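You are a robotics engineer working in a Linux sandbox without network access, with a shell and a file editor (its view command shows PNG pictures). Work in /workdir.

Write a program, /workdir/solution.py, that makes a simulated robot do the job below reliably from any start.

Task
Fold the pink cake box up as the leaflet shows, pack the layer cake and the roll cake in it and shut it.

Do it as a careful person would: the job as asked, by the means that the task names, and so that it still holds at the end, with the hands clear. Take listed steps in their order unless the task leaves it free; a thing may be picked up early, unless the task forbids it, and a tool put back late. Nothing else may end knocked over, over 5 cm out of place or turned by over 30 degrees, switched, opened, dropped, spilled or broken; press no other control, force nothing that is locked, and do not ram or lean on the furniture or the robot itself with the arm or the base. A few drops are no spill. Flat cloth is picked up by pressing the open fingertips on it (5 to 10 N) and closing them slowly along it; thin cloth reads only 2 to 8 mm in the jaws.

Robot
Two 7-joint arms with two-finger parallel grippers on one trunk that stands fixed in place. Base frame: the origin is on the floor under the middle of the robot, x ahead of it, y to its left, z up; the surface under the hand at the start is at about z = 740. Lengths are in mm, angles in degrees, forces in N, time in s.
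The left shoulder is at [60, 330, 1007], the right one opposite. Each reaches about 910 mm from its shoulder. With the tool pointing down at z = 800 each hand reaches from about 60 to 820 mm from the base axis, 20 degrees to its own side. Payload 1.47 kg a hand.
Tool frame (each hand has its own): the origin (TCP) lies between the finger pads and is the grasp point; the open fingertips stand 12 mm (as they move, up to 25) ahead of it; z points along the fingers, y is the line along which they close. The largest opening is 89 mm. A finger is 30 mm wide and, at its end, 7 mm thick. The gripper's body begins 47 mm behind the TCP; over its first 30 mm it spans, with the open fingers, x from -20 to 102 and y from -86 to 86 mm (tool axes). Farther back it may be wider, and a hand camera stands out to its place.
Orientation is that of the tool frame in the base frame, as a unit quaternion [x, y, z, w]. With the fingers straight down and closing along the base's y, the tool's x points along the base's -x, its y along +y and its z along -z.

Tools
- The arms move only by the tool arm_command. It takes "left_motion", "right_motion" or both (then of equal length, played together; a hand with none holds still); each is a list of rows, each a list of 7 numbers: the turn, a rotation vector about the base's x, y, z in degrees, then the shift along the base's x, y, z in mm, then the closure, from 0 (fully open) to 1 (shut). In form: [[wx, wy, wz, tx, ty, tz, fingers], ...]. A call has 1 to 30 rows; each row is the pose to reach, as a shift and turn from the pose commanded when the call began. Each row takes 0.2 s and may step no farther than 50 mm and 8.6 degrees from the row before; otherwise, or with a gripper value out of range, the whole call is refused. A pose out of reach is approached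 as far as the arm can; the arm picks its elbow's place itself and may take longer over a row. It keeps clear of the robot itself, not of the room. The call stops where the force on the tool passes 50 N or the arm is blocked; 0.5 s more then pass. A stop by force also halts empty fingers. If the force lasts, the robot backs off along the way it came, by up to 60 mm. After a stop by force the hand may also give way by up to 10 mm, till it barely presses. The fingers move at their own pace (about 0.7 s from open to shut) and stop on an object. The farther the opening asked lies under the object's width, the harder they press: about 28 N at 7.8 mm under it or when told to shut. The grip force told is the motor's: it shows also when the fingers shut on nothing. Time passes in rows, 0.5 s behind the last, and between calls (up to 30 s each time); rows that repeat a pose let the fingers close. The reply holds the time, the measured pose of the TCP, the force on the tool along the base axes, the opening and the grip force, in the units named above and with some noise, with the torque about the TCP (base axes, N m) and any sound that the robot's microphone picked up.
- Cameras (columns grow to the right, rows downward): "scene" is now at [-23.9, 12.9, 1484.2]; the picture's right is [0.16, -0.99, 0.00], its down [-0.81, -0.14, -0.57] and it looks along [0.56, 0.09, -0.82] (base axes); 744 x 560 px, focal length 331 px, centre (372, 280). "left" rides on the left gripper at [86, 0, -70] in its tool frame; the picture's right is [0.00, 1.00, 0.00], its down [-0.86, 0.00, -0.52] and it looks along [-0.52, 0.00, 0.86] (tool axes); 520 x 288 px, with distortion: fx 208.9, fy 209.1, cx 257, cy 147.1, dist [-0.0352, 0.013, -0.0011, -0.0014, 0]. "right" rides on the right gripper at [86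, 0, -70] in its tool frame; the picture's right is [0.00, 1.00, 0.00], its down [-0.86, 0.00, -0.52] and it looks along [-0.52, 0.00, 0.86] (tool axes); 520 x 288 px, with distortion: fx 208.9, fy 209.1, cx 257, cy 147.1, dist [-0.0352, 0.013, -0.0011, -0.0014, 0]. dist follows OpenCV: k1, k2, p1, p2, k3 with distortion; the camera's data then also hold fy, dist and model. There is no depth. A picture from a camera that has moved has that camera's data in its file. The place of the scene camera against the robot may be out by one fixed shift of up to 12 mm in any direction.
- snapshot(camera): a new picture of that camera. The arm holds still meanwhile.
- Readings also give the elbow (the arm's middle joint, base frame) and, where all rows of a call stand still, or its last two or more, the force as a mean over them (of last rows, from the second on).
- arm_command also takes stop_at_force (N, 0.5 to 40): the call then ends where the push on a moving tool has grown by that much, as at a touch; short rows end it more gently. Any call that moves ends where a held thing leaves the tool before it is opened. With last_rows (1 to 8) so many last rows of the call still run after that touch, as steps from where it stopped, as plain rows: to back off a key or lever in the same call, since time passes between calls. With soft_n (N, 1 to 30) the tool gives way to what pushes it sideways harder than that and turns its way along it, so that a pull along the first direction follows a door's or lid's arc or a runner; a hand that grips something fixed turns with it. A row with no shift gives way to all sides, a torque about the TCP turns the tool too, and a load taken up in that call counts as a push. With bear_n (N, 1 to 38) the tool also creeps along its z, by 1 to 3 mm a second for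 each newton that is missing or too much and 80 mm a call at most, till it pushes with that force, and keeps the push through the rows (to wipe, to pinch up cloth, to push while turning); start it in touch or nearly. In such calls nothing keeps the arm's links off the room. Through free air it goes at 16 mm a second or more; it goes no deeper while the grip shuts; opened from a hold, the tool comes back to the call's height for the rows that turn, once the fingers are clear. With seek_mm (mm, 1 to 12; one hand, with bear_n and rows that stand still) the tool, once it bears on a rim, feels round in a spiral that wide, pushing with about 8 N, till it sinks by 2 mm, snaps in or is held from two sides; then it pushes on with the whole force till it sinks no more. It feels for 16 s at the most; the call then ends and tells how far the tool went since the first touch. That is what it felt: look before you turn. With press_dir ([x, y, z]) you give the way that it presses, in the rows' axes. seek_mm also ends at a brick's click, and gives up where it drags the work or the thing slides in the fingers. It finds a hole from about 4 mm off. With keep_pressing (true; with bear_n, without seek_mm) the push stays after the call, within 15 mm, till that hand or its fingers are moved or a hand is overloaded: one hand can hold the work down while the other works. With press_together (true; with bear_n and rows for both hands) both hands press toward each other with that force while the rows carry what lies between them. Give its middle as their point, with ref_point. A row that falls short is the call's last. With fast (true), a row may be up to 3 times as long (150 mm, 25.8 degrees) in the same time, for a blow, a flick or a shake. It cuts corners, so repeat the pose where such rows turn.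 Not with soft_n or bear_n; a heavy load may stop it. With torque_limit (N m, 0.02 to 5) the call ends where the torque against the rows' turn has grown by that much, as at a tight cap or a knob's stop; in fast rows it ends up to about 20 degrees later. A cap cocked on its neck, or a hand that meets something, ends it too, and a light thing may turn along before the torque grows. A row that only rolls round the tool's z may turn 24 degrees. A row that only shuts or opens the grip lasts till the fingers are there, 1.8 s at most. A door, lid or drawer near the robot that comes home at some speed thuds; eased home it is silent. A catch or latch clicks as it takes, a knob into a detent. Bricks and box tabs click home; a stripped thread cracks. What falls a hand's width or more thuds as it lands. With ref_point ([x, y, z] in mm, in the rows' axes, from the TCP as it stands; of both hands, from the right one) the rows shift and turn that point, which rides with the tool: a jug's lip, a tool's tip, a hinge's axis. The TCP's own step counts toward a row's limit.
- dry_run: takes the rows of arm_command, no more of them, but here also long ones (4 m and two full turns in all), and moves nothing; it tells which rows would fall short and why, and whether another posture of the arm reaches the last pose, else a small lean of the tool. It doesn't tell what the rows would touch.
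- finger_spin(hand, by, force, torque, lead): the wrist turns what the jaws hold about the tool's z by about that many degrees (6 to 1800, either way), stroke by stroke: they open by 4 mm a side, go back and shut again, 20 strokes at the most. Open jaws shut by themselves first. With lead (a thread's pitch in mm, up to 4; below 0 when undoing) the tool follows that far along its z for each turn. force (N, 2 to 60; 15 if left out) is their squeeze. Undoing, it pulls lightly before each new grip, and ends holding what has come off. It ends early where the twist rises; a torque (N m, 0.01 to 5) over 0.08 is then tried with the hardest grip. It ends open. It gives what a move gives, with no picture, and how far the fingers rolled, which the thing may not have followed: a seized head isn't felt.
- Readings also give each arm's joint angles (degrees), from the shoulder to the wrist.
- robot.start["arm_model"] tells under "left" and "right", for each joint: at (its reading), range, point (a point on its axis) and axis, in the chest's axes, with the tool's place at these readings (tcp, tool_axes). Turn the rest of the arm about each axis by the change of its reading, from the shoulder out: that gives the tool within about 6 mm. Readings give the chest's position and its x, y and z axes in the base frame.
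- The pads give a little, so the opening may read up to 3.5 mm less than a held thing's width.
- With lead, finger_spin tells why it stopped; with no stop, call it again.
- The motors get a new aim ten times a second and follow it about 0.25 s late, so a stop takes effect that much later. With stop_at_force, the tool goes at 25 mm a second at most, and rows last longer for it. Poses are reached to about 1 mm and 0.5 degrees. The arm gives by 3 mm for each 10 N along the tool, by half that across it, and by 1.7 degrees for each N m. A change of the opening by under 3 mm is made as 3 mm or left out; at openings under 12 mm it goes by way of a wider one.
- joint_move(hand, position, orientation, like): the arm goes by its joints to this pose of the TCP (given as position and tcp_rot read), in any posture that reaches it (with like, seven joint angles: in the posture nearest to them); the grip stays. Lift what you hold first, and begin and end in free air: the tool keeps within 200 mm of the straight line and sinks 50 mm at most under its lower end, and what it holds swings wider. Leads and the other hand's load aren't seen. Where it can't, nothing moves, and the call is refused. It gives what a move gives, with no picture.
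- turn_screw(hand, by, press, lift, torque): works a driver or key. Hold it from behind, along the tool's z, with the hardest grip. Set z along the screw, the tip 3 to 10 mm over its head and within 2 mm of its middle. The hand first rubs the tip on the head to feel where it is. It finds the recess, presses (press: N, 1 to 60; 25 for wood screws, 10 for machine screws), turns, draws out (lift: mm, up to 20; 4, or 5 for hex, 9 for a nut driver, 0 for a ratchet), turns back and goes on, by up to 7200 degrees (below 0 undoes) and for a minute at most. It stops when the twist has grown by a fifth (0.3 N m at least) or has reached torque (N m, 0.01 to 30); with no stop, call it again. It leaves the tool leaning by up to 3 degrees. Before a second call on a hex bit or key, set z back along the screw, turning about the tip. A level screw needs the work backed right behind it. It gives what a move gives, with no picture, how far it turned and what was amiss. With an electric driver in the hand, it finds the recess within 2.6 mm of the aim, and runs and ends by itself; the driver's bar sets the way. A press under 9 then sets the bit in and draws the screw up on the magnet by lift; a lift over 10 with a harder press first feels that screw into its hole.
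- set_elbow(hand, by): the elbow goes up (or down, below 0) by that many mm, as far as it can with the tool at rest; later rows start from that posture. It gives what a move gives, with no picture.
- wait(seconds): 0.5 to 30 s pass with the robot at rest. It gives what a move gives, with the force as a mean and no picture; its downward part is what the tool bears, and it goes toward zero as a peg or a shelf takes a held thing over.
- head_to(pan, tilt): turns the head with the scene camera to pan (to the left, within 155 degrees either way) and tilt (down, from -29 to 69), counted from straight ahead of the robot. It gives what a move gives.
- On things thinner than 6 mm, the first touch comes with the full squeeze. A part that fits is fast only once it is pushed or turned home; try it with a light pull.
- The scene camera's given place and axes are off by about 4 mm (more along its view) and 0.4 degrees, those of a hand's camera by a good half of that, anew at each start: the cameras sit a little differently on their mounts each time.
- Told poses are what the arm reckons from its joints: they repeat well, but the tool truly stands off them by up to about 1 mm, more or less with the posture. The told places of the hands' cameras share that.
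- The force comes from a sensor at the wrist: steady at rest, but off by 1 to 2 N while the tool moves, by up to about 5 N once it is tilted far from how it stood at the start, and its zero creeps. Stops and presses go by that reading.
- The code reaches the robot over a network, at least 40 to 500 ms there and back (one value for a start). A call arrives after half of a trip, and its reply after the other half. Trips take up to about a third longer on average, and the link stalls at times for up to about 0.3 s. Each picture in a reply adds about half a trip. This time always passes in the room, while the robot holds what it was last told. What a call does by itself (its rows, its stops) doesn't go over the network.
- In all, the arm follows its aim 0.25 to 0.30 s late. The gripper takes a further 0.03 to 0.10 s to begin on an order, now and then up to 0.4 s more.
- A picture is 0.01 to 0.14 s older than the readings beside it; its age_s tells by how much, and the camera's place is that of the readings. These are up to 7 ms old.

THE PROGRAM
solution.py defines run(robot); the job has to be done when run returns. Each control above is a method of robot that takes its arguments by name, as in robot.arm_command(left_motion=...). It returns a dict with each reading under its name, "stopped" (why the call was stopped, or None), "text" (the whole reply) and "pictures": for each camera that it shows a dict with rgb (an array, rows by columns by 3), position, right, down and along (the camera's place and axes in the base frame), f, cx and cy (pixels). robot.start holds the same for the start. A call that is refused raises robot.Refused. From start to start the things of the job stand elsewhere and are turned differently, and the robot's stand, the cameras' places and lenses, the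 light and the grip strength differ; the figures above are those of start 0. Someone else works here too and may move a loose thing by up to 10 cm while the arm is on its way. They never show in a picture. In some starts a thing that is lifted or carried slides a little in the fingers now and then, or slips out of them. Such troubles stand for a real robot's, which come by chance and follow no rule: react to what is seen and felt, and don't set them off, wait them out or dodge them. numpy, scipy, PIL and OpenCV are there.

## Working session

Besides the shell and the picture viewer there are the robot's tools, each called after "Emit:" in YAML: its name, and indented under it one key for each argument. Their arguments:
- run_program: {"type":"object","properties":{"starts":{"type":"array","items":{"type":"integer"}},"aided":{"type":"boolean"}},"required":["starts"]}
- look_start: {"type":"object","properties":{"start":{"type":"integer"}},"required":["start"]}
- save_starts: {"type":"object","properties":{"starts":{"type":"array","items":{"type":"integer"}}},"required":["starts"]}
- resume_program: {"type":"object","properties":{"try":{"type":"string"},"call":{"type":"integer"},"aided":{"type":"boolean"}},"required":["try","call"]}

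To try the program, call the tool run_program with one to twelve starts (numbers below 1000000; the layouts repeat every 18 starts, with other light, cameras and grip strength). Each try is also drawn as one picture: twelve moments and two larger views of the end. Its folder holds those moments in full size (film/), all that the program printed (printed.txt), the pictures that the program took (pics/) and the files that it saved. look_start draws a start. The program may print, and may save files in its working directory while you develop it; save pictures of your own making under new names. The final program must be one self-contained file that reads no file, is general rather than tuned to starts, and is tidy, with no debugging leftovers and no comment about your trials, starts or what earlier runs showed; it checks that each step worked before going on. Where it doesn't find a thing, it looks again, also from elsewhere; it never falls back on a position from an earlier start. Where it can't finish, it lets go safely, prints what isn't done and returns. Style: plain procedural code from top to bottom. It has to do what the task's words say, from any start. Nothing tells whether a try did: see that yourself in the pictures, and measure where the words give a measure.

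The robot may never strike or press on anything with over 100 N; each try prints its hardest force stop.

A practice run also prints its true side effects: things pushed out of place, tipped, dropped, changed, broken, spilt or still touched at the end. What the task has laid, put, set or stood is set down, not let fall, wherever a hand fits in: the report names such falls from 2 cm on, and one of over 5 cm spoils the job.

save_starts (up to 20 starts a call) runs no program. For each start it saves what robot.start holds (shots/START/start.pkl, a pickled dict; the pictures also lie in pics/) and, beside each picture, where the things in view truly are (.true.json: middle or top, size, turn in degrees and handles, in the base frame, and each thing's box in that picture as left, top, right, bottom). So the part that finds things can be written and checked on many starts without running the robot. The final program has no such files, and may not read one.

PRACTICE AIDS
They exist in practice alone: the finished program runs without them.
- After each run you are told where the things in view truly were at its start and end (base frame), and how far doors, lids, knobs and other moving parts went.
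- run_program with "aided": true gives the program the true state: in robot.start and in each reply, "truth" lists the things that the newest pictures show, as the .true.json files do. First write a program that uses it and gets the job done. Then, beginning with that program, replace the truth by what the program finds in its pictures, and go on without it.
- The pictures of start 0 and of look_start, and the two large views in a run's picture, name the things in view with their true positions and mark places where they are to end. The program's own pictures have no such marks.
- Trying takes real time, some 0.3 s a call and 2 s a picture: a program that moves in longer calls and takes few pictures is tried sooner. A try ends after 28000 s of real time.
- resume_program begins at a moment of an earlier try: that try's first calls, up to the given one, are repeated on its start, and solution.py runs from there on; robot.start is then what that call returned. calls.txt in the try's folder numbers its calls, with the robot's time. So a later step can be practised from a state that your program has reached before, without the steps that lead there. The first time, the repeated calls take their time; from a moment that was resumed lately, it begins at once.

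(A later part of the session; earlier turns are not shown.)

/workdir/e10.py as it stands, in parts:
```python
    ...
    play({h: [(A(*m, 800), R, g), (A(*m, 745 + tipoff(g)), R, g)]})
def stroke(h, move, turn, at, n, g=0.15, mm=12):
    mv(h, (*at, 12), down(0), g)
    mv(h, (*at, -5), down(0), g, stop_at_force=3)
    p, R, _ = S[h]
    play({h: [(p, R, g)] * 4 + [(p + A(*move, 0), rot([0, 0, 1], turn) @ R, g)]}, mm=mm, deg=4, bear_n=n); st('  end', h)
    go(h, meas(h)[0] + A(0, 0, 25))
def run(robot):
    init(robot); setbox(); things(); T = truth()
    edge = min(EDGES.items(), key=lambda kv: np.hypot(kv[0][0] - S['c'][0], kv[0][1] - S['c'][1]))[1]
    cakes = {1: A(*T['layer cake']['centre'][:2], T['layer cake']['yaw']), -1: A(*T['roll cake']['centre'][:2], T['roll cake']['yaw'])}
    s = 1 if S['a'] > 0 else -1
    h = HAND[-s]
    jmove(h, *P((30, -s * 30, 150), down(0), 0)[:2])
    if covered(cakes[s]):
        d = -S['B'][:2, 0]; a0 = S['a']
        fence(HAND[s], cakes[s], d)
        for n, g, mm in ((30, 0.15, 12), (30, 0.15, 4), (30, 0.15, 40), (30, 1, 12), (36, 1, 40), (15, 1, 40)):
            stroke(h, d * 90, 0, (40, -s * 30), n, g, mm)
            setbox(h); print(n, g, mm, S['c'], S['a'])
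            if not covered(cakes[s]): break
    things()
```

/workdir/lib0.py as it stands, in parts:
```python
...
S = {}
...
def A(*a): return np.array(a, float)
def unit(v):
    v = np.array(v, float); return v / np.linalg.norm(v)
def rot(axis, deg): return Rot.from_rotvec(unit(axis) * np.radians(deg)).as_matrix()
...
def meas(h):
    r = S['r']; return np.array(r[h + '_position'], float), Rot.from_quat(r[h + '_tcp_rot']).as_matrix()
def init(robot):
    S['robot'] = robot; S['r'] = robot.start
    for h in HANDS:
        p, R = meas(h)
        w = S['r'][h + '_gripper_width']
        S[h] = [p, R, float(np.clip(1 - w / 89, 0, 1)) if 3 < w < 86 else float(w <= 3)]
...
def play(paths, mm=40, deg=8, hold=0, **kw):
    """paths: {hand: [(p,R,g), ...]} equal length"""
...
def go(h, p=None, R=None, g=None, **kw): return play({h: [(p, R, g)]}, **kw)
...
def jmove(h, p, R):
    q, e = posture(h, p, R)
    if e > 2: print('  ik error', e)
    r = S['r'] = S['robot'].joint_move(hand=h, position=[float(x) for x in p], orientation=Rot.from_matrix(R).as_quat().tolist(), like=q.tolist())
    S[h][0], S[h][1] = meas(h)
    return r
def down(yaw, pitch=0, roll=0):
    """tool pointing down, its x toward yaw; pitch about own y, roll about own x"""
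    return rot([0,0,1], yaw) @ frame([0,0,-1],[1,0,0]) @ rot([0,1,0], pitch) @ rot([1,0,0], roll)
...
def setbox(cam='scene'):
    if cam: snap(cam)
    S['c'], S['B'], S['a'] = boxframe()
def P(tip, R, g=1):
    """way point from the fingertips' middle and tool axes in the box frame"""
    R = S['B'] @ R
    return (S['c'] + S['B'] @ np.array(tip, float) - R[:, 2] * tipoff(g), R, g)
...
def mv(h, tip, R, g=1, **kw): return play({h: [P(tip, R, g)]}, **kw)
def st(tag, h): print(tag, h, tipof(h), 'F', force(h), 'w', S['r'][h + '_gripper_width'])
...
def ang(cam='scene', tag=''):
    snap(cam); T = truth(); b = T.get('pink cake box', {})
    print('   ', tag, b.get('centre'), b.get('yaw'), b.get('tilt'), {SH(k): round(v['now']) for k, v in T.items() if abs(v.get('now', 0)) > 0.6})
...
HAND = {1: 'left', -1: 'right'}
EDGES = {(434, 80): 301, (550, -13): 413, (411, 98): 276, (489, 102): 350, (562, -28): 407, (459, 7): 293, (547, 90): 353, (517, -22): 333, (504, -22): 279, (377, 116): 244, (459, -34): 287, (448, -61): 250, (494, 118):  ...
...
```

Emit:
run_program:
  starts: [2]
  aided: true

```text
start 2: the program ran to its end; ended at 49 s after 31 calls; force stops 3, the hardest at 50 N; side effects: layer board is still touched; picture: runs/016_start2/film.png
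truly, at the start (base frame, mm): pink cake box middle [411.0, 98.0, 741.0], turned -60.0 degrees; layer cake middle [604.0, 328.0, 771.0], turned 33.0 degrees; pink cake box inside top [414.0, 100.0, 742.0], turned -60.0 degrees; roll cake middle [608.0, -270.0, 769.0], turned -143.0 degrees; pink cake box left lid wing middle [516.0, 287.0, 741.0], turned to -0.0 degrees (shut 90.0, open 0.0); black work board middle [604.0, 328.0, 748.0], turned 33.0 degrees; pink cake box left back ear middle [428.0, 249.0, 741.0], turned to 0.0 degrees (shut 90.0, open 0.0); pink cake box lid middle [570.0, 191.0, 741.0], turned to -0.1 degrees (shut 90.0, open 0.0); pink cake box tuck flap middle [646.0, 236.0, 741.0], turned to -0.1 degrees (shut 90.0, open 0.0); pink cake box back wall middle [491.0, 145.0, 741.0], turned to 0.0 degrees (shut 90.0, open 0.0); pink cake box left wall top middle [332.0, 233.0, 741.0], turned to 0.0 degrees (shut 90.0, open 0.0); pink cake box left outer wall middle [348.0, 206.0, 741.0], turned to 0.0 degrees (shut 90.0, open 0.0); pink cake box left inner wall middle [316.0, 259.0, 741.0], turned to 0.0 degrees (shut 90.0, open 0.0); pink cake box right lid wing middle [627.0, 98.0, 741.0], turned to 0.0 degrees (shut 90.0, open 0.0); pink cake box left front ear middle [271.0, 157.0, 741.0], turned to 0.0 degrees (shut 90.0, open 0.0); pink cake box right back ear middle [551.0, 39.0, 741.0], turned to -0.0 degrees (shut 90.0, open 0.0)
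truly, at the end (base frame, mm): pink cake box middle [291.0, 42.0, 741.0], turned -69.0 degrees; layer cake middle [602.0, 322.0, 769.0], turned 32.0 degrees; pink cake box inside top [295.0, 43.0, 742.0], turned -69.0 degrees; roll cake middle [608.0, -270.0, 769.0], turned -143.0 degrees; pink cake box back wall middle [378.0, 75.0, 741.0], turned to 0.1 degrees (shut 90.0, open 0.0); pink cake box left lid wing middle [427.0, 210.0, 741.0], turned to 0.1 degrees (shut 90.0, open 0.0); pink cake box right outer wall middle [336.0, -75.0, 741.0], turned to 0.3 degrees (shut 90.0, open 0.0); black work board middle [602.0, 322.0, 746.0], turned 32.0 degrees; pink cake box right back ear middle [420.0, -40.0, 741.0], turned to 0.3 degrees (shut 90.0, open 0.0); pink cake box front wall middle [205.0, 9.0, 742.0], turned to 1.2 degrees (shut 90.0, open 0.0); pink cake box right wall top middle [347.0, -104.0, 741.0], turned to 0.1 degrees (shut 90.0, open 0.0); pink cake box tuck flap middle [546.0, 138.0, 741.0], turned to 0.0 degrees (shut 90.0, open 0.0); pink cake box right front ear middle [249.0, -104.0, 742.0], turned to 0.5 degrees (shut 90.0, open 0.0); pink cake box right inner wall middle [358.0, -133.0, 742.0], turned to 0.0 degrees (shut 90.0, open 0.0); pink cake box left outer wall middle [247.0, 159.0, 741.0], turned to 0.3 degrees (shut 90.0, open 0.0); pink cake box lid middle [463.0, 107.0, 741.0], turned to -0.1 degrees (shut 90.0, open 0.0)
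truly, parts that move: pink cake box left lid wing turns from 90 (shut) to 0 (open) degrees: -0 at the start, -0.1 to 0.1 on the way, 0.1 at the end; pink cake box left back ear turns from 90 (shut) to 0 (open) degrees: 0 at the start, 0 to 0.3 on the way, 0.3 at the end; pink cake box lid turns from 90 (shut) to 0 (open) degrees: -0.1 at the start, -0.2 to -0 on the way, -0.1 at the end; pink cake box tuck flap turns from 90 (shut) to 0 (open) degrees: -0.1 at the start, -0.1 to -0 on the way, 0 at the end; pink cake box back wall turns from 90 (shut) to 0 (open) degrees: 0 at the start, 0 to 0.1 on the way, 0.1 at the end; pink cake box left wall top turns from 90 (shut) to 0 (open) degrees: 0 at the start, 0 to 0 on the way, 0 at the end; pink cake box left outer wall turns from 90 (shut) to 0 (open) degrees: 0 at the start, 0 to 0.3 on the way, 0.3 at the end; pink cake box left inner wall turns from 90 (shut) to 0 (open) degrees: 0 at the start, 0 to 0 on the way, 0 at the end
 {'layer cake': ([604.0, 328.0, 771.0], 33.0), 'roll cake': ([608.0, -270.0, 769.0], -143.0), 'black work board': ([604.0, 328.0, 748.0], 33.0)}
   stopped: stopped in row 8 (right hand): the force on the tool passed its limit at 50 N (the readings are from after the stop); the commanded pose is now the measured one
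  end right [ 29.9 -28.5   1.4] F [-1.  -0.3  3.3] w 74.9
30 0.15 12 [404.  96. 740.] 30.0
  end right [-31.7 -27.6 -30.8] F [ 9.  -1.8 34.1] w 82.5
30 0.15 4 [374.  80. 740.] 27.0
   stopped: stopped in row 2 (right hand): the held thing left the tool; the commanded pose is now the measured one
  end right [-45.8 -34.  -14.9] F [3.3 0.5 8.4] w 80.0
   stopped: stopped in row 1 (right hand): the held thing left the tool; the commanded pose is now the measured one
30 0.15 40 [329.  58. 740.] 22.0
   stopped: stopped in row 10 (right hand): the force on the tool passed its limit at 50 N (the readings are from after the stop); the commanded pose is now the measured one
  end right [ 13.8 -30.2   2.6] F [-0.2 -0.1  0.3] w 0.0
30 1 12 [325.  56. 740.] 22.0
   stopped: stopped in row 7 (right hand): the force on the tool passed its limit at 50 N (the readings are from after the stop); the commanded pose is now the measured one
  end right [-11.7 -34.    2.7] F [-2.  -1.7  5.8] w 0.0
36 1 40 [291.  42. 740.] 21.0
 {'layer cake': ([602.0, 322.0, 769.0], 32.0), 'roll cake': ([608.0, -270.0, 769.0], -143.0), 'black work board': ([602.0, 322.0, 746.0], 32.0)}
```

View /workdir/runs/016_start2/film.png

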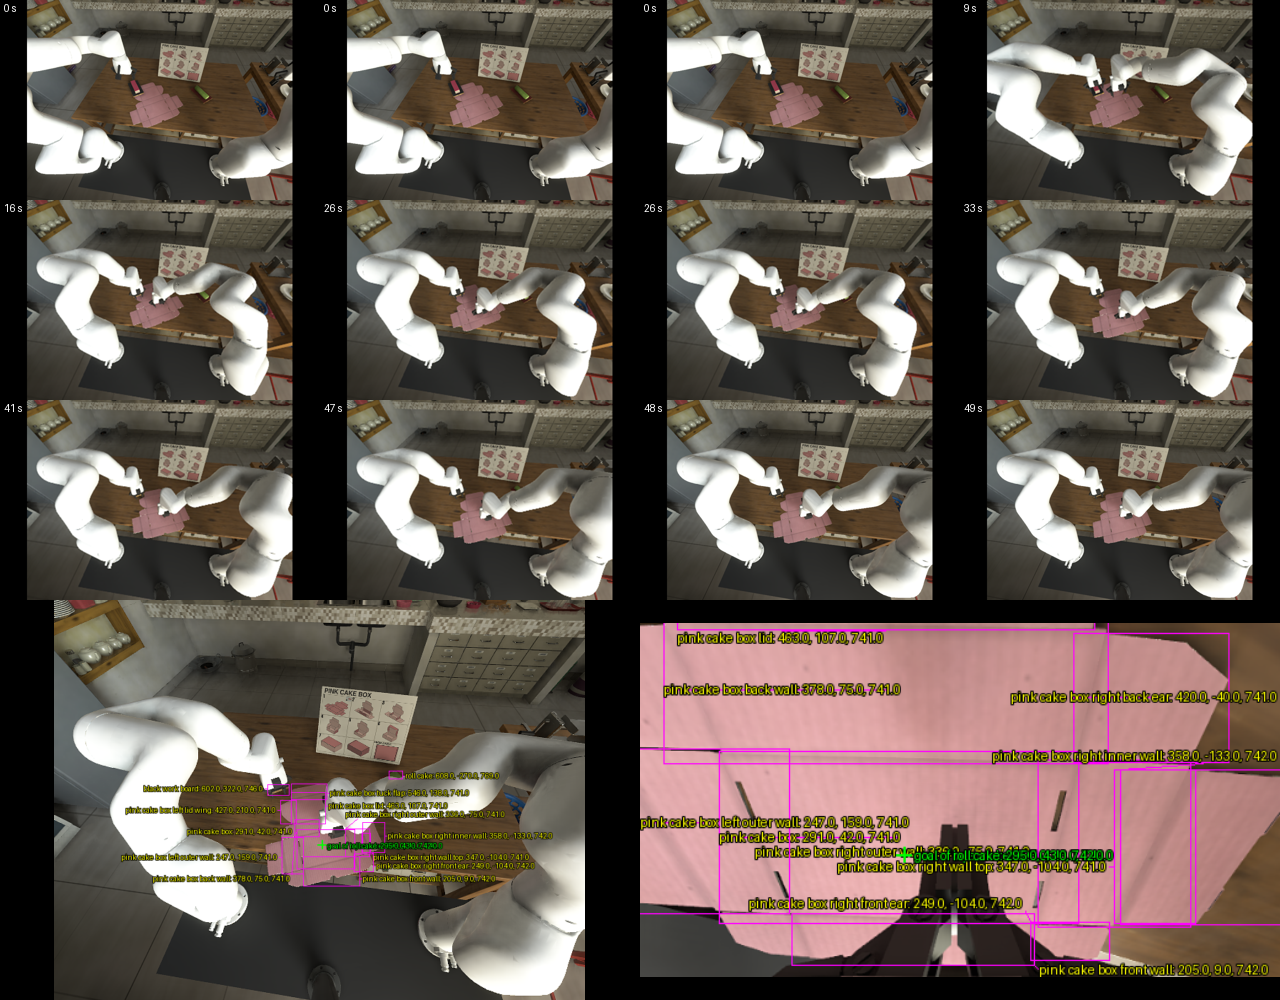

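```bash
cd /workdir; python3 - <<'EOF'
s=open('e10.py').read()
a=s.index('def stroke'); b=s.index('def run')
s=s[:a]+'''def stroke(h, move, turn, at, n, g=0.15, mm=12):
    mv(h, (*at, 12), down(0), g)
    mv(h, (*at, -5), down(0), g, stop_at_force=3)
    p, R, _ = S[h]; p = p - A(0, 0, n)
    play({h: [(p, R, g)] * 2}); st('  press', h)
    play({h: [(p + A(*move, 0), rot([0, 0, 1], turn) @ R, g)]}, mm=mm, deg=4); st('  end', h)
    go(h, meas(h)[0] + A(0, 0, 25))
'''+s[b:]
s=s.replace('((30, 0.15, 12), (30, 0.15, 4), (30, 0.15, 40), (30, 1, 12), (36, 1, 40), (15, 1, 40))','((3, 1, 12), (5, 1, 12), (7, 1, 12), (5, 1, 40), (5, 1, 4), (7, 1, 40))')
open('e10.py','w').write(s)
EOF
cat lib0.py e10.py > solution.py
```

```text
(no output)
```

Emit:
run_program:
  starts: [2]
  aided: true

```text
start 2: the program ran to its end; ended at 60 s after 42 calls; force stops 0; side effects: layer board is still touched; picture: runs/017_start2/film.png
truly, at the start (base frame, mm): pink cake box middle [411.0, 98.0, 741.0], turned -60.0 degrees; layer cake middle [604.0, 328.0, 771.0], turned 33.0 degrees; pink cake box inside top [414.0, 100.0, 742.0], turned -60.0 degrees; roll cake middle [608.0, -270.0, 769.0], turned -143.0 degrees; pink cake box left lid wing middle [516.0, 287.0, 741.0], turned to -0.0 degrees (shut 90.0, open 0.0); black work board middle [604.0, 328.0, 748.0], turned 33.0 degrees; pink cake box left back ear middle [428.0, 249.0, 741.0], turned to 0.0 degrees (shut 90.0, open 0.0); pink cake box lid middle [570.0, 191.0, 741.0], turned to -0.1 degrees (shut 90.0, open 0.0); pink cake box tuck flap middle [646.0, 236.0, 741.0], turned to -0.1 degrees (shut 90.0, open 0.0); pink cake box back wall middle [491.0, 145.0, 741.0], turned to 0.0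 degrees (shut 90.0, open 0.0); pink cake box left wall top middle [332.0, 233.0, 741.0], turned to 0.0 degrees (shut 90.0, open 0.0); pink cake box left outer wall middle [348.0, 206.0, 741.0], turned to 0.0 degrees (shut 90.0, open 0.0); pink cake box left inner wall middle [316.0, 259.0, 741.0], turned to 0.0 degrees (shut 90.0, open 0.0); pink cake box right lid wing middle [627.0, 98.0, 741.0], turned to 0.0 degrees (shut 90.0, open 0.0); pink cake box left front ear middle [271.0, 157.0, 741.0], turned to 0.0 degrees (shut 90.0, open 0.0); pink cake box right back ear middle [551.0, 39.0, 741.0], turned to -0.0 degrees (shut 90.0, open 0.0)
truly, at the end (base frame, mm): pink cake box middle [399.0, 94.0, 741.0], turned -61.0 degrees; layer cake middle [601.0, 323.0, 771.0], turned 32.0 degrees; pink cake box inside top [403.0, 96.0, 742.0], turned -61.0 degrees; pink cake box left lid wing middle [509.0, 280.0, 741.0], turned to -0.0 degrees (shut 90.0, open 0.0); pink cake box front wall middle [318.0, 49.0, 741.0], turned to 0.3 degrees (shut 90.0, open 0.0); pink cake box left back ear middle [420.0, 244.0, 741.0], turned to 0.3 degrees (shut 90.0, open 0.0); pink cake box lid middle [560.0, 183.0, 741.0], turned to -0.1 degrees (shut 90.0, open 0.0); black work board middle [601.0, 322.0, 748.0], turned 33.0 degrees; pink cake box right outer wall middle [459.0, -15.0, 741.0], turned to 0.0 degrees (shut 90.0, open 0.0); pink cake box right front ear middle [378.0, -57.0, 741.0], turned to 0.0 degrees (shut 90.0, open 0.0); pink cake box back wall middle [480.0, 139.0, 741.0], turned to 0.1 degrees (shut 90.0, open 0.0); pink cake box right wall top middle [475.0, -43.0, 741.0], turned to 0.0 degrees (shut 90.0, open 0.0); pink cake box tuck flap middle [637.0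, 225.0, 741.0], turned to -0.1 degrees (shut 90.0, open 0.0); pink cake box right back ear middle [537.0, 31.0, 741.0], turned to 0.0 degrees (shut 90.0, open 0.0); pink cake box right inner wall middle [489.0, -70.0, 741.0], turned to 0.0 degrees (shut 90.0, open 0.0); pink cake box left front ear middle [261.0, 156.0, 741.0], turned to 0.2 degrees (shut 90.0, open 0.0)
truly, parts that move: pink cake box left lid wing turns from 90 (shut) to 0 (open) degrees: -0 at the start, -0.1 to -0 on the way, -0 at the end; pink cake box left back ear turns from 90 (shut) to 0 (open) degrees: 0 at the start, 0 to 0.3 on the way, 0.3 at the end; pink cake box lid turns from 90 (shut) to 0 (open) degrees: -0.1 at the start, -0.2 to -0.1 on the way, -0.1 at the end; pink cake box tuck flap turns from 90 (shut) to 0 (open) degrees: -0.1 at the start, -0.1 to -0 on the way, -0.1 at the end; pink cake box back wall turns from 90 (shut) to 0 (open) degrees: 0 at the start, 0 to 0.1 on the way, 0.1 at the end; pink cake box left wall top turns from 90 (shut) to 0 (open) degrees: 0 at the start, 0 to 0 on the way, 0 at the end; pink cake box left outer wall turns from 90 (shut) to 0 (open) degrees: 0 at the start, 0 to 0.2 on the way, 0.2 at the end; pink cake box left inner wall turns from 90 (shut) to 0 (open) degrees: 0 at the start, 0 to 0 on the way, 0 at the end
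 {'layer cake': ([604.0, 328.0, 771.0], 33.0), 'roll cake': ([608.0, -270.0, 769.0], -143.0), 'black work board': ([604.0, 328.0, 748.0], 33.0)}
  press right [ 41.1 -30.3   1.7] F [-1.9 -1.   5.4] w 0.0
  end right [-47.3 -30.2   2. ] F [ 3.2 -0.7  5.3] w 0.0
3 1 12 [406.  96. 740.] 30.0
  press right [ 40.3 -29.9   1.8] F [-3.8 -1.4  8.8] w 0.0
  end right [-46.2 -29.5   1.9] F [ 3.4 -0.3  6.5] w 0.0
5 1 12 [404.  96. 740.] 30.0
  press right [ 40.8 -29.7   1.7] F [-5.2 -2.  11.9] w 0.0
  end right [-44.1 -29.9   2.1] F [ 4.6 -1.2  9. ] w 0.0
7 1 12 [404.  96. 740.] 30.0
  press right [ 40.  -29.6   1.5] F [-4.  -1.5  8.7] w 0.0
  end right [-46.5 -29.5   2.1] F [ 2.9 -0.6  7. ] w 0.0
5 1 40 [403.  95. 740.] 29.0
  press right [ 40.3 -30.3   1.6] F [-3.9 -1.6  9. ] w 0.0
  end right [-46.1 -31.1   2. ] F [ 3.2 -1.3  6.8] w 0.0
5 1 4 [403.  95. 740.] 29.0
  press right [ 41.4 -29.2   1.6] F [-4.1 -1.7 11.4] w 0.0
  end right [-43.5 -30.9   2. ] F [ 4.5 -0.2  9.2] w 0.0
7 1 40 [399.  94. 740.] 29.0
 {'layer cake': ([601.0, 323.0, 771.0], 32.0), 'black work board': ([601.0, 322.0, 748.0], 33.0)}
```

```bash
cd /workdir; python3 - <<'EOF'
s=open('e10.py').read()
s=s.replace('((3, 1, 12), (5, 1, 12), (7, 1, 12), (5, 1, 40), (5, 1, 4), (7, 1, 40))','((12, 1, 12), (16, 1, 12), (16, 1, 40), (20, 1, 12), (20, 1, 40), (20, 1, 4))')
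s=s.replace("stroke(h, d * 90, 0, (40, -s * 30), n, g, mm)","stroke(h, d * 90, 0, (40, s * 20), n, g, mm)")
open('e10.py','w').write(s)
EOF
cat lib0.py e10.py > solution.py
```

```text
(no output)
```

Emit:
run_program:
  starts: [2]
  aided: true

```text
start 2: the program ran to its end; ended at 59 s after 42 calls; force stops 4, the hardest at 56 N; side effects: layer board is still touched; picture: runs/018_start2/film.png
truly, at the start (base frame, mm): pink cake box middle [411.0, 98.0, 741.0], turned -60.0 degrees; layer cake middle [604.0, 328.0, 771.0], turned 33.0 degrees; pink cake box inside top [414.0, 100.0, 742.0], turned -60.0 degrees; roll cake middle [608.0, -270.0, 769.0], turned -143.0 degrees; pink cake box left lid wing middle [516.0, 287.0, 741.0], turned to -0.0 degrees (shut 90.0, open 0.0); black work board middle [604.0, 328.0, 748.0], turned 33.0 degrees; pink cake box left back ear middle [428.0, 249.0, 741.0], turned to 0.0 degrees (shut 90.0, open 0.0); pink cake box lid middle [570.0, 191.0, 741.0], turned to -0.1 degrees (shut 90.0, open 0.0); pink cake box tuck flap middle [646.0, 236.0, 741.0], turned to -0.1 degrees (shut 90.0, open 0.0); pink cake box back wall middle [491.0, 145.0, 741.0], turned to 0.0 degrees (shut 90.0, open 0.0); pink cake box left wall top middle [332.0, 233.0, 741.0], turned to 0.0 degrees (shut 90.0, open 0.0); pink cake box left outer wall middle [348.0, 206.0, 741.0], turned to 0.0 degrees (shut 90.0, open 0.0); pink cake box left inner wall middle [316.0, 259.0, 741.0], turned to 0.0 degrees (shut 90.0, open 0.0); pink cake box right lid wing middle [627.0, 98.0, 741.0], turned to 0.0 degrees (shut 90.0, open 0.0); pink cake box left front ear middle [271.0, 157.0, 741.0], turned to 0.0 degrees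 (shut 90.0, open 0.0); pink cake box right back ear middle [551.0, 39.0, 741.0], turned to -0.0 degrees (shut 90.0, open 0.0)
truly, at the end (base frame, mm): pink cake box middle [363.0, 77.0, 741.0], turned -63.0 degrees; layer cake middle [599.0, 323.0, 770.0], turned 32.0 degrees; pink cake box inside top [366.0, 79.0, 742.0], turned -63.0 degrees; pink cake box left lid wing middle [481.0, 258.0, 741.0], turned to -0.0 degrees (shut 90.0, open 0.0); pink cake box front wall middle [280.0, 36.0, 741.0], turned to 0.8 degrees (shut 90.0, open 0.0); black work board middle [599.0, 323.0, 747.0], turned 32.0 degrees; pink cake box back wall middle [446.0, 118.0, 741.0], turned to 0.1 degrees (shut 90.0, open 0.0); pink cake box left outer wall middle [307.0, 189.0, 741.0], turned to 0.2 degrees (shut 90.0, open 0.0); pink cake box lid middle [527.0, 159.0, 741.0], turned to -0.1 degrees (shut 90.0, open 0.0); pink cake box tuck flap middle [606.0, 199.0, 741.0], turned to -0.0 degrees (shut 90.0, open 0.0); pink cake box left back ear middle [390.0, 227.0, 741.0], turned to 0.3 degrees (shut 90.0, open 0.0); pink cake box left front ear middle [227.0, 145.0, 742.0], turned to 0.5 degrees (shut 90.0, open 0.0); pink cake box left wall top middle [293.0, 217.0, 741.0], turned to -0.1 degrees (shut 90.0, open 0.0); pink cake box right outer wall middle [419.0, -35.0, 741.0], turned to 0.1 degrees (shut 90.0, open 0.0); pink cake box right front ear middle [336.0, -72.0, 742.0], turned to 0.5 degrees (shut 90.0, open 0.0); pink cake box left inner wall middle [279.0, 245.0, 741.0], turned to -0.1 degrees (shut 90.0, open 0.0)
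truly, parts that move: pink cake box left lid wing turns from 90 (shut) to 0 (open) degrees: -0 at the start, -0.1 to -0 on the way, -0 at the end; pink cake box left back ear turns from 90 (shut) to 0 (open) degrees: 0 at the start, 0 to 0.3 on the way, 0.3 at the end; pink cake box lid turns from 90 (shut) to 0 (open) degrees: -0.1 at the start, -0.5 to -0.1 on the way, -0.1 at the end; pink cake box tuck flap turns from 90 (shut) to 0 (open) degrees: -0.1 at the start, -0.1 to 0.1 on the way, -0 at the end; pink cake box back wall turns from 90 (shut) to 0 (open) degrees: 0 at the start, 0 to 0.3 on the way, 0.1 at the end; pink cake box left wall top turns from 90 (shut) to 0 (open) degrees: 0 at the start, -0.1 to 0 on the way, -0.1 at the end; pink cake box left outer wall turns from 90 (shut) to 0 (open) degrees: 0 at the start, 0 to 0.3 on the way, 0.2 at the end; pink cake box left inner wall turns from 90 (shut) to 0 (open) degrees: 0 at the start, -0.1 to 0 on the way, -0.1 at the end
 {'layer cake': ([604.0, 328.0, 771.0], 33.0), 'roll cake': ([608.0, -270.0, 769.0], -143.0), 'black work board': ([604.0, 328.0, 748.0], 33.0)}
  press right [41.9 20.2  1.8] F [-8.2 -3.1 19.2] w 0.0
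  end right [-31.5  21.6   2. ] F [13.9 -1.6 28.9] w 0.0
12 1 12 [402.  94. 740.] 30.0
  press right [42.2 20.3  1.6] F [-11.1  -4.9  26.4] w 0.0
   stopped: stopped in row 8 (right hand): the arm was blocked; the commanded pose is now the measured one
  end right [-28.   23.1   2.5] F [-0.9 -0.5  2.5] w 0.0
16 1 12 [400.  93. 740.] 29.0
  press right [43.4 20.6  1.3] F [-10.9  -4.7  26.3] w 0.0
   stopped: stopped in row 3 (right hand): the force on the tool passed its limit at 50 N (the readings are from after the stop); the commanded pose is now the measured one
  end right [-2.6 21.5  2.9] F [-0.1 -0.2  0.5] w 0.0
16 1 40 [380.  84. 740.] 28.0
  press right [43.3 20.6  1.4] F [-13.   -6.3  33.8] w 0.0
   stopped: stopped in row 8 (right hand): the force on the tool passed its limit at 56 N (the readings are from after the stop); the commanded pose is now the measured one
  end right [-20.   21.    1.7] F [ 3.6 -2.5 27.8] w 0.0
20 1 12 [374.  81. 740.] 27.0
  press right [47.  22.3  1.4] F [-12.7  -6.   33.8] w 0.0
   stopped: stopped in row 3 (right hand): the force on the tool passed its limit at 50 N (the readings are from after the stop); the commanded pose is now the measured one
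  end right [19.  21.8  2.9] F [-0.7  0.2  1.6] w 0.0
20 1 40 [364.  77. 740.] 27.0
  press right [42.6 20.7  1.3] F [-13.2  -7.1  34.8] w 0.0
   stopped: stopped in row 22 (right hand): the force on the tool passed its limit at 52 N (the readings are from after the stop); the commanded pose is now the measured one
  end right [-7.3 21.2  2.9] F [-0.   0.1  0. ] w 0.0
20 1 4 [363.  77. 740.] 27.0
 {'layer cake': ([599.0, 323.0, 770.0], 32.0), 'black work board': ([599.0, 323.0, 747.0], 32.0)}
```

```bash
cd /workdir
cat > lib1.py <<'EOF'
def Rm(s, yaw=0, pitch=0, roll=0):
    """mirrored pose: yaw toward side s, pitch back, roll = lean to side s"""
    return down(s * yaw, pitch, -s * roll)
def lean(yaw, du=0, dv=0):
    """tool x toward yaw, body leaning du degrees toward +u and dv toward +v"""
    z = -unit([np.tan(np.radians(du)), np.tan(np.radians(dv)), 1])
    k = np.cross([0, 0, -1], z); n = np.linalg.norm(k)
    return (rot(k, np.degrees(np.arcsin(n))) if n > 1e-6 else np.eye(3)) @ down(yaw)
def path(h, pts, **kw): return play({h: [P(*p) for p in pts]}, **kw)
def rise(h, dz, g=None): return go(h, meas(h)[0] + A(0, 0, dz), None, g)
def press(h, u, v, R, g=1, depth=8, top=20):
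    mv(h, (u, v, top), R, g)
    mv(h, (u, v, -6), R, g, stop_at_force=3)
    go(h, S[h][0] - A(0, 0, depth), mm=5)
def stroke(h, move, turn, at):
    mv(h, (*at, 12), down(0), 0)
    mv(h, (*at, -5), down(0), 0, stop_at_force=3)
    p, R, _ = S[h]; p = p - A(0, 0, 1.5)
    play({h: [(p, R, 0), (p + A(*move, 0), rot([0, 0, 1], turn) @ R, 0)]}, mm=12, deg=4)
    rise(h, 25)
def drag(h, goal, n=8):
    for k in range(n):
        setbox(h); c, a = S['c'], S['a']
        d = goal - c[:2]; print('drag', c, a, d)
        if abs(d[0]) < 6 and abs(d[1]) < 30 and abs(a) < 8: return
        grip = A(70, 0, 0)
        move = (c + np.r_[d, 0] + grip - c - S['B'] @ grip)[:2]
        f = min(2.1, 130 / max(np.linalg.norm(move), 1), 40 / max(abs(a), 1))
        stroke(h, move * f, -a * f, grip[:2])
def front_wall(s):
    a, b = HAND[-s], HAND[s]
    press(a, 45, s * 40, lean(0, 10, -s * 10), depth=9); st('hold', a)
    R = Rm(s, 0, 30); v = s * 55
    def at(t, r, d=0):
        th = np.radians(t)
        return (A(-63.6 - r * np.cos(th), v, r * np.sin(th)) + d * R[:, 2] - 15.5 * R[:, 0], R, 1)
    p = P(A(-155, v, 70), R); jmove(b, p[0], p[1])
    path(b, [(A(-155, v, 40), R, 1), at(0, 70, 12)], hold=1); st('below', b)
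    path(b, [at(0, 60, 12)], stop_at_force=5); st('in', b)
    pts = [at(t, 59, np.interp(t, [0, 20], [12, 15])) for t in range(5, 61, 5)] + [at(t, 44) for t in range(66, 137, 7)]
    path(b, pts); st('folded', b); ang(b)
    path(b, [at(110, 46), (A(-100, v, 80), R, 1)]); ang(b)
    rise(a, 100)
def pinch_front(s, v=0):
    h = HAND[s]; R = down(-s * 90)
    path(h, [((-78, s * 35, 110), R, 0.4), ((-78, s * 35, 30), R, 0.4)])
    path(h, [((-66, s * 35, 30), R, 0.7), ((-63.6, s * 35, 30), R, 1)], hold=3); st('pinch', h)
def carry(s, x, y, a=0):
    h = HAND[s]; R = down(-s * 90)
    S['c'] = A(x, y, 740); S['a'] = a; S['B'] = rot([0, 0, 1], a)
    mv(h, (-63.6, s * 35, 31), R, 1, mm=25, deg=5, hold=1); st('carried', h)
    path(h, [((-63.6, s * 35, 30), R, 1), ((-70, s * 35, 30), R, 0.5)], hold=2)
    mv(h, (-75, s * 35, 110), R, 0.5)
def lid_up(s):
    a, b = HAND[-s], HAND[s]
    Rb = Rm(s, -90, 50)
    def rod(t, v=122, r=133):
        th = np.radians(t); n = A(-np.sin(th), np.cos(th))
        q = A(63.5, 0) + r * A(np.cos(th), np.sin(th)) - n * (20 * abs(np.cos(th)) + 12 * np.sin(th))
        return (A(q[0], s * v, q[1] - 13), Rb, 1)
    p = P((190, s * 165, 90), Rb); jmove(b, p[0], p[1]); mv(b, (190, s * 165, 16), Rb, 1)
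    Ra = Rm(-s, 0, 18)
    path(a, [((-45, -s * 10, 90), Ra, 1), ((-40, -s * 10, 12), Ra, 1)], hold=1)
    mv(a, (-40, -s * 10, -13), Ra, 1, mm=6, hold=1); st('seesaw', a); ang('scene')
    mv(b, (190, s * 122, 16), Rb, 1, mm=15); st('under', b)
    Ra = lean(s * 90, -20, 0)
    path(a, [((-35, -s * 10, 25), None if 0 else Rm(-s, 0, 18), 1), ((20, -s * 10, 70), Ra, 1)])
    ang('scene')
    mv(a, (28, -s * 10, 20), Ra, 1); mv(a, (28, -s * 10, 4), Ra, 1, mm=6)
    mv(a, (28, -s * 10, -6), Ra, 1, mm=5); st('hold', a); ang('scene')
    path(b, [rod(t) for t in range(24, 97, 6)]); st('lid', b); ang('scene')
    path(b, [rod(80), rod(60), rod(42), rod(38, 175)]); ang('scene')
    rise(b, 100); rise(a, 110)
EOF
cat > e11.py <<'EOF'
def run(robot):
    init(robot); setbox()
    edge = min(EDGES.items(), key=lambda kv: np.hypot(kv[0][0] - S['c'][0], kv[0][1] - S['c'][1]))[1]
    s = 1
    jmove('left', A(330, 330, 950), down(-30))
    jmove('right', *P((70, 0, 150), down(0), 0)[:2])
    drag('right', A(edge + 95, 20))
    front_wall(s)
    setbox(); mv('left', (0, 250, 150), down(0))
    pinch_front(-s); carry(-s, edge, 20); ang('scene')
    lid_up(s)
EOF
cat lib0.py lib1.py e11.py > solution.py
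```

```text
(no output)
```

Emit:
run_program:
  starts: [1,9]
  aided: true

```text
start 1: the program ran to its end; ended at 71 s after 46 calls; force stops 0; side effects: none; picture: runs/019_start1/film.png
truly, at the start (base frame, mm): pink cake box middle [550.0, -13.0, 741.0], turned -92.0 degrees; layer cake middle [731.0, 365.0, 769.0], turned -19.0 degrees; pink cake box inside top [554.0, -13.0, 742.0], turned -92.0 degrees; roll cake middle [679.0, -310.0, 769.0], turned -159.0 degrees
truly, at the end (base frame, mm): pink cake box middle [388.0, 15.0, 741.0], turned -91.0 degrees; layer cake middle [731.0, 365.0, 769.0], turned -19.0 degrees; pink cake box inside top [392.0, 15.0, 742.0], turned -91.0 degrees; roll cake middle [679.0, -310.0, 769.0], turned -159.0 degrees; pink cake box back wall middle [478.0, 13.0, 754.0], turned to 26.1 degrees (shut 90.0, open 0.0); pink cake box left lid wing middle [563.0, 120.0, 798.0], turned to 7.4 degrees (shut 90.0, open 0.0); pink cake box lid middle [560.0, 11.0, 794.0], turned to 0.1 degrees (shut 90.0, open 0.0); pink cake box front wall middle [313.0, 17.0, 767.0], turned to 65.9 degrees (shut 90.0, open 0.0); pink cake box right back ear middle [474.0, -109.0, 753.0], turned to 0.2 degrees (shut 90.0, open 0.0); pink cake box left back ear middle [479.0, 134.0, 753.0], turned to -0.0 degrees (shut 90.0, open 0.0); pink cake box right lid wing middle [559.0, -99.0, 795.0], turned to 0.2 degrees (shut 90.0, open 0.0); pink cake box right outer wall middle [385.0, -110.0, 741.0], turned to 0.3 degrees (shut 90.0, open 0.0); pink cake box left outer wall middle [391.0, 140.0, 741.0], turned to 0.2 degrees (shut 90.0, open 0.0); pink cake box right front ear middle [311.0, -105.0, 766.0],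 turned to -0.1 degrees (shut 90.0, open 0.0); pink cake box left front ear middle [316.0, 138.0, 766.0], turned to -0.0 degrees (shut 90.0, open 0.0); pink cake box right wall top middle [385.0, -141.0, 741.0], turned to 1.1 degrees (shut 90.0, open 0.0)
truly, parts that move: pink cake box left front ear turns from 90 (shut) to 0 (open) degrees: -0 at the start, -0 to -0 on the way, -0 at the end; pink cake box left inner wall turns from 90 (shut) to 0 (open) degrees: 0 at the start, -0.1 to 0 on the way, -0.1 at the end; pink cake box left wall top turns from 90 (shut) to 0 (open) degrees: 0 at the start, -0.2 to 0 on the way, -0.2 at the end; pink cake box left outer wall turns from 90 (shut) to 0 (open) degrees: 0 at the start, 0 to 0.2 on the way, 0.2 at the end; pink cake box front wall turns from 90 (shut) to 0 (open) degrees: 0 at the start, 0 to 133.7 on the way, 65.9 at the end; pink cake box left back ear turns from 90 (shut) to 0 (open) degrees: 0 at the start, 0 to 0.1 on the way, -0 at the end; pink cake box back wall turns from 90 (shut) to 0 (open) degrees: -0 at the start, -2 to 71.6 on the way, 26.1 at the end; pink cake box lid turns from 90 (shut) to 0 (open) degrees: 0 at the start, -0.8 to 10.3 on the way, 0.1 at the end
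drag [550. -13. 740.] -2.0 [-42.  33.]
drag [505.  19. 740.] -1.0 [3. 1.]
hold right [46.6 41.   4.3] F [-4.1 -3.3 13.2] w 0.0
below left [-141.    55.3  -18.3] F [-0.2  0.2  0.1] w 0.0
in left [-130.3   55.9  -18.2] F [-0.1  0.2  0.3] w 0.0
folded left [-45.4  55.9  23.3] F [-1.9  0.4  1.7] w 0.0
     [509.0, 21.0, 741.0] -91.0 0 {'F_wall': 134}
     [509.0, 21.0, 741.0] -91.0 0 {'F_wall': 67}
pinch right [-63.  -34.5  32.3] F [-0.9  0.4  4.6] w 1.9
carried right [-62.8 -35.2  30.9] F [0.8 0.1 1.6] w 1.9
     [414.0, 19.0, 741.0] -90.0 0 {'F_wall': 67}
seesaw right [-40.   -9.6 -12.6] F [-0.6 -0.7  1.5] w 0.0
     [407.0, 19.0, 747.0] -90.0 39 {'F_wall': 66, 'B_wall': -2}
under left [190.4 122.1  15.9] F [-0.2  0.2  0.4] w 0.0
     [389.0, 15.0, 739.0] -91.0 12 {'LL_wing': 2, 'B_wall': -1, 'F_wall': 66, 'RO_wall': 1, 'RW_top': 1}
hold right [29.  -8.9  2.1] F [-4.2 -4.8 18.6] w 0.0
     [389.0, 15.0, 741.0] -91.0 0 {'B_wall': 9, 'LL_wing': 9, 'F_wall': 66, 'lid': 5, 'RW_top': 1}
lid left [ 64.1 122.9 121.1] F [0.9 2.5 1.3] w 0.0
     [389.0, 15.0, 741.0] -91.0 0 {'B_wall': 72, 'LL_wing': 22, 'lid': 10, 'F_wall': 66, 'RW_top': 1}
     [389.0, 15.0, 741.0] -91.0 0 {'B_wall': 26, 'LL_wing': 7, 'F_wall': 66, 'RW_top': 1, 'RI_wall': 1}

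start 9: the program ran to its end; ended at 85 s after 56 calls; force stops 0; side effects: none; picture: runs/019_start9/film.png
truly, at the start (base frame, mm): pink cake box middle [377.0, 116.0, 741.0], turned -81.0 degrees; layer cake middle [523.0, 374.0, 769.0], turned 102.0 degrees; pink cake box inside top [381.0, 117.0, 742.0], turned -81.0 degrees; roll cake middle [607.0, -270.0, 769.0], turned 150.0 degrees; pink cake box left back ear middle [448.0, 250.0, 741.0], turned to 0.0 degrees (shut 90.0, open 0.0); pink cake box left lid wing middle [544.0, 253.0, 741.0], turned to 0.0 degrees (shut 90.0, open 0.0); pink cake box left wall top middle [353.0, 270.0, 741.0], turned to 0.0 degrees (shut 90.0, open 0.0); black work board middle [523.0, 374.0, 746.0], turned 102.0 degrees; pink cake box left outer wall middle [358.0, 239.0, 741.0], turned to 0.0 degrees (shut 90.0, open 0.0); pink cake box left inner wall middle [348.0, 301.0, 741.0], turned to 0.0 degrees (shut 90.0, open 0.0); pink cake box back wall middle [469.0, 130.0, 741.0], turned to -0.0 degrees (shut 90.0, open 0.0); pink cake box lid middle [559.0, 145.0, 741.0], turned to 0.0 degrees (shut 90.0, open 0.0); pink cake box left front ear middle [268.0, 222.0, 741.0], turned to -0.0 degrees (shut 90.0, open 0.0); pink cake box tuck flap middle [646.0, 159.0, 741.0], turned to -0.0 degrees (shut 90.0, open 0.0); pink cake box right inner wall middle [407.0, -69.0, 741.0], turned to 0.0 degrees (shut 90.0, open 0.0); pink cake box right wall top middle [402.0, -38.0, 741.0], turned to 0.0 degrees (shut 90.0, open 0.0)
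truly, at the end (base frame, mm): pink cake box middle [243.0, 19.0, 741.0], turned -91.0 degrees; layer cake middle [523.0, 374.0, 769.0], turned 102.0 degrees; pink cake box inside top [247.0, 19.0, 742.0], turned -91.0 degrees; roll cake middle [607.0, -270.0, 769.0], turned 150.0 degrees; pink cake box left lid wing middle [411.0, 125.0, 808.0], turned to 15.5 degrees (shut 90.0, open 0.0); pink cake box back wall middle [332.0, 18.0, 756.0], turned to 30.1 degrees (shut 90.0, open 0.0); pink cake box front wall middle [168.0, 20.0, 767.0], turned to 67.5 degrees (shut 90.0, open 0.0); pink cake box lid middle [410.0, 16.0, 801.0], turned to 0.1 degrees (shut 90.0, open 0.0); pink cake box right back ear middle [328.0, -104.0, 755.0], turned to 0.0 degrees (shut 90.0, open 0.0); pink cake box right outer wall middle [241.0, -106.0, 741.0], turned to 0.3 degrees (shut 90.0, open 0.0); pink cake box right front ear middle [167.0, -102.0, 766.0], turned to -0.0 degrees (shut 90.0, open 0.0); pink cake box left back ear middle [332.0, 139.0, 755.0], turned to 0.1 degrees (shut 90.0, open 0.0); pink cake box left outer wall middle [245.0, 144.0, 741.0], turned to 0.0 degrees (shut 90.0, open 0.0); pink cake box left front ear middle [170.0, 142.0, 766.0], turned to -0.1 degrees (shut 90.0, open 0.0); pink cake box right lid wing middle [411.0, -93.0, 803.0], turned to 0.1 degrees (shut 90.0, open 0.0); pink cake box right wall top middle [241.0, -137.0, 741.0], turned to 0.0 degrees (shut 90.0, open 0.0)
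truly, parts that move: pink cake box left back ear turns from 90 (shut) to 0 (open) degrees: 0 at the start, 0 to 0.1 on the way, 0.1 at the end; pink cake box left lid wing turns from 90 (shut) to 0 (open) degrees: 0 at the start, 0 to 34.6 on the way, 15.5 at the end; pink cake box left wall top turns from 90 (shut) to 0 (open) degrees: 0 at the start, 0 to 0 on the way, 0 at the end; pink cake box left outer wall turns from 90 (shut) to 0 (open) degrees: 0 at the start, 0 to 0.1 on the way, 0 at the end; pink cake box left inner wall turns from 90 (shut) to 0 (open) degrees: 0 at the start, 0 to 0 on the way, 0 at the end; pink cake box back wall turns from 90 (shut) to 0 (open) degrees: -0 at the start, -1.5 to 80.7 on the way, 30.1 at the end; pink cake box lid turns from 90 (shut) to 0 (open) degrees: 0 at the start, -0.3 to 8.1 on the way, 0.1 at the end; pink cake box left front ear turns from 90 (shut) to 0 (open) degrees: -0 at the start, -0.1 to -0 on the way, -0.1 at the end
drag [377. 116. 740.] 9.0 [-38. -96.]
drag [362.  79. 740.] 6.0 [-23. -59.]
drag [350.  24. 740.] -3.0 [-11.  -4.]
drag [341.  23. 740.] -3.0 [-2. -3.]
hold right [45.9 41.3  3.9] F [-2.9 -4.4 15.7] w 0.0
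below left [-141.2   54.9  -18.3] F [-0.3 -0.1  0.2] w 0.0
in left [-130.9   55.1  -18.1] F [-0.3 -0.3  0.2] w 0.0
folded left [-45.3  55.3  23.3] F [-1.4  0.6  1.8] w 0.0
     [344.0, 25.0, 741.0] -93.0 0 {'F_wall': 135}
     [344.0, 25.0, 741.0] -93.0 0 {'F_wall': 68}
pinch right [-64.4 -34.6  31.5] F [-0.8  0.7  2.3] w 2.1
carried right [-63.9 -36.4  30.9] F [0.2 0.  0.4] w 2.1
     [246.0, 20.0, 741.0] -90.0 0 {'F_wall': 68}
seesaw right [-40.6 -10.6 -13.5] F [-0.5 -0.3  0.8] w 0.0
     [246.0, 20.0, 740.0] -90.0 18 {'F_wall': 68, 'B_wall': -1}
under left [188.8 122.2  15.7] F [ 0.6  0.1 -0.2] w 0.0
     [244.0, 19.0, 739.0] -91.0 15 {'LL_wing': 2, 'B_wall': -2, 'F_wall': 68}
hold right [29.1 -9.5  1.7] F [-2.4 -8.4 24. ] w 0.0
     [243.0, 19.0, 741.0] -91.0 0 {'LL_wing': 14, 'B_wall': 11, 'F_wall': 68, 'lid': 5}
lid left [ 62.9 122.5 120.4] F [1.3 1.2 0.5] w 0.0
     [243.0, 19.0, 741.0] -91.0 0 {'LL_wing': 34, 'B_wall': 81, 'F_wall': 68, 'lid': 8}
     [243.0, 19.0, 741.0] -91.0 0 {'B_wall': 30, 'LL_wing': 16, 'F_wall': 68}
```

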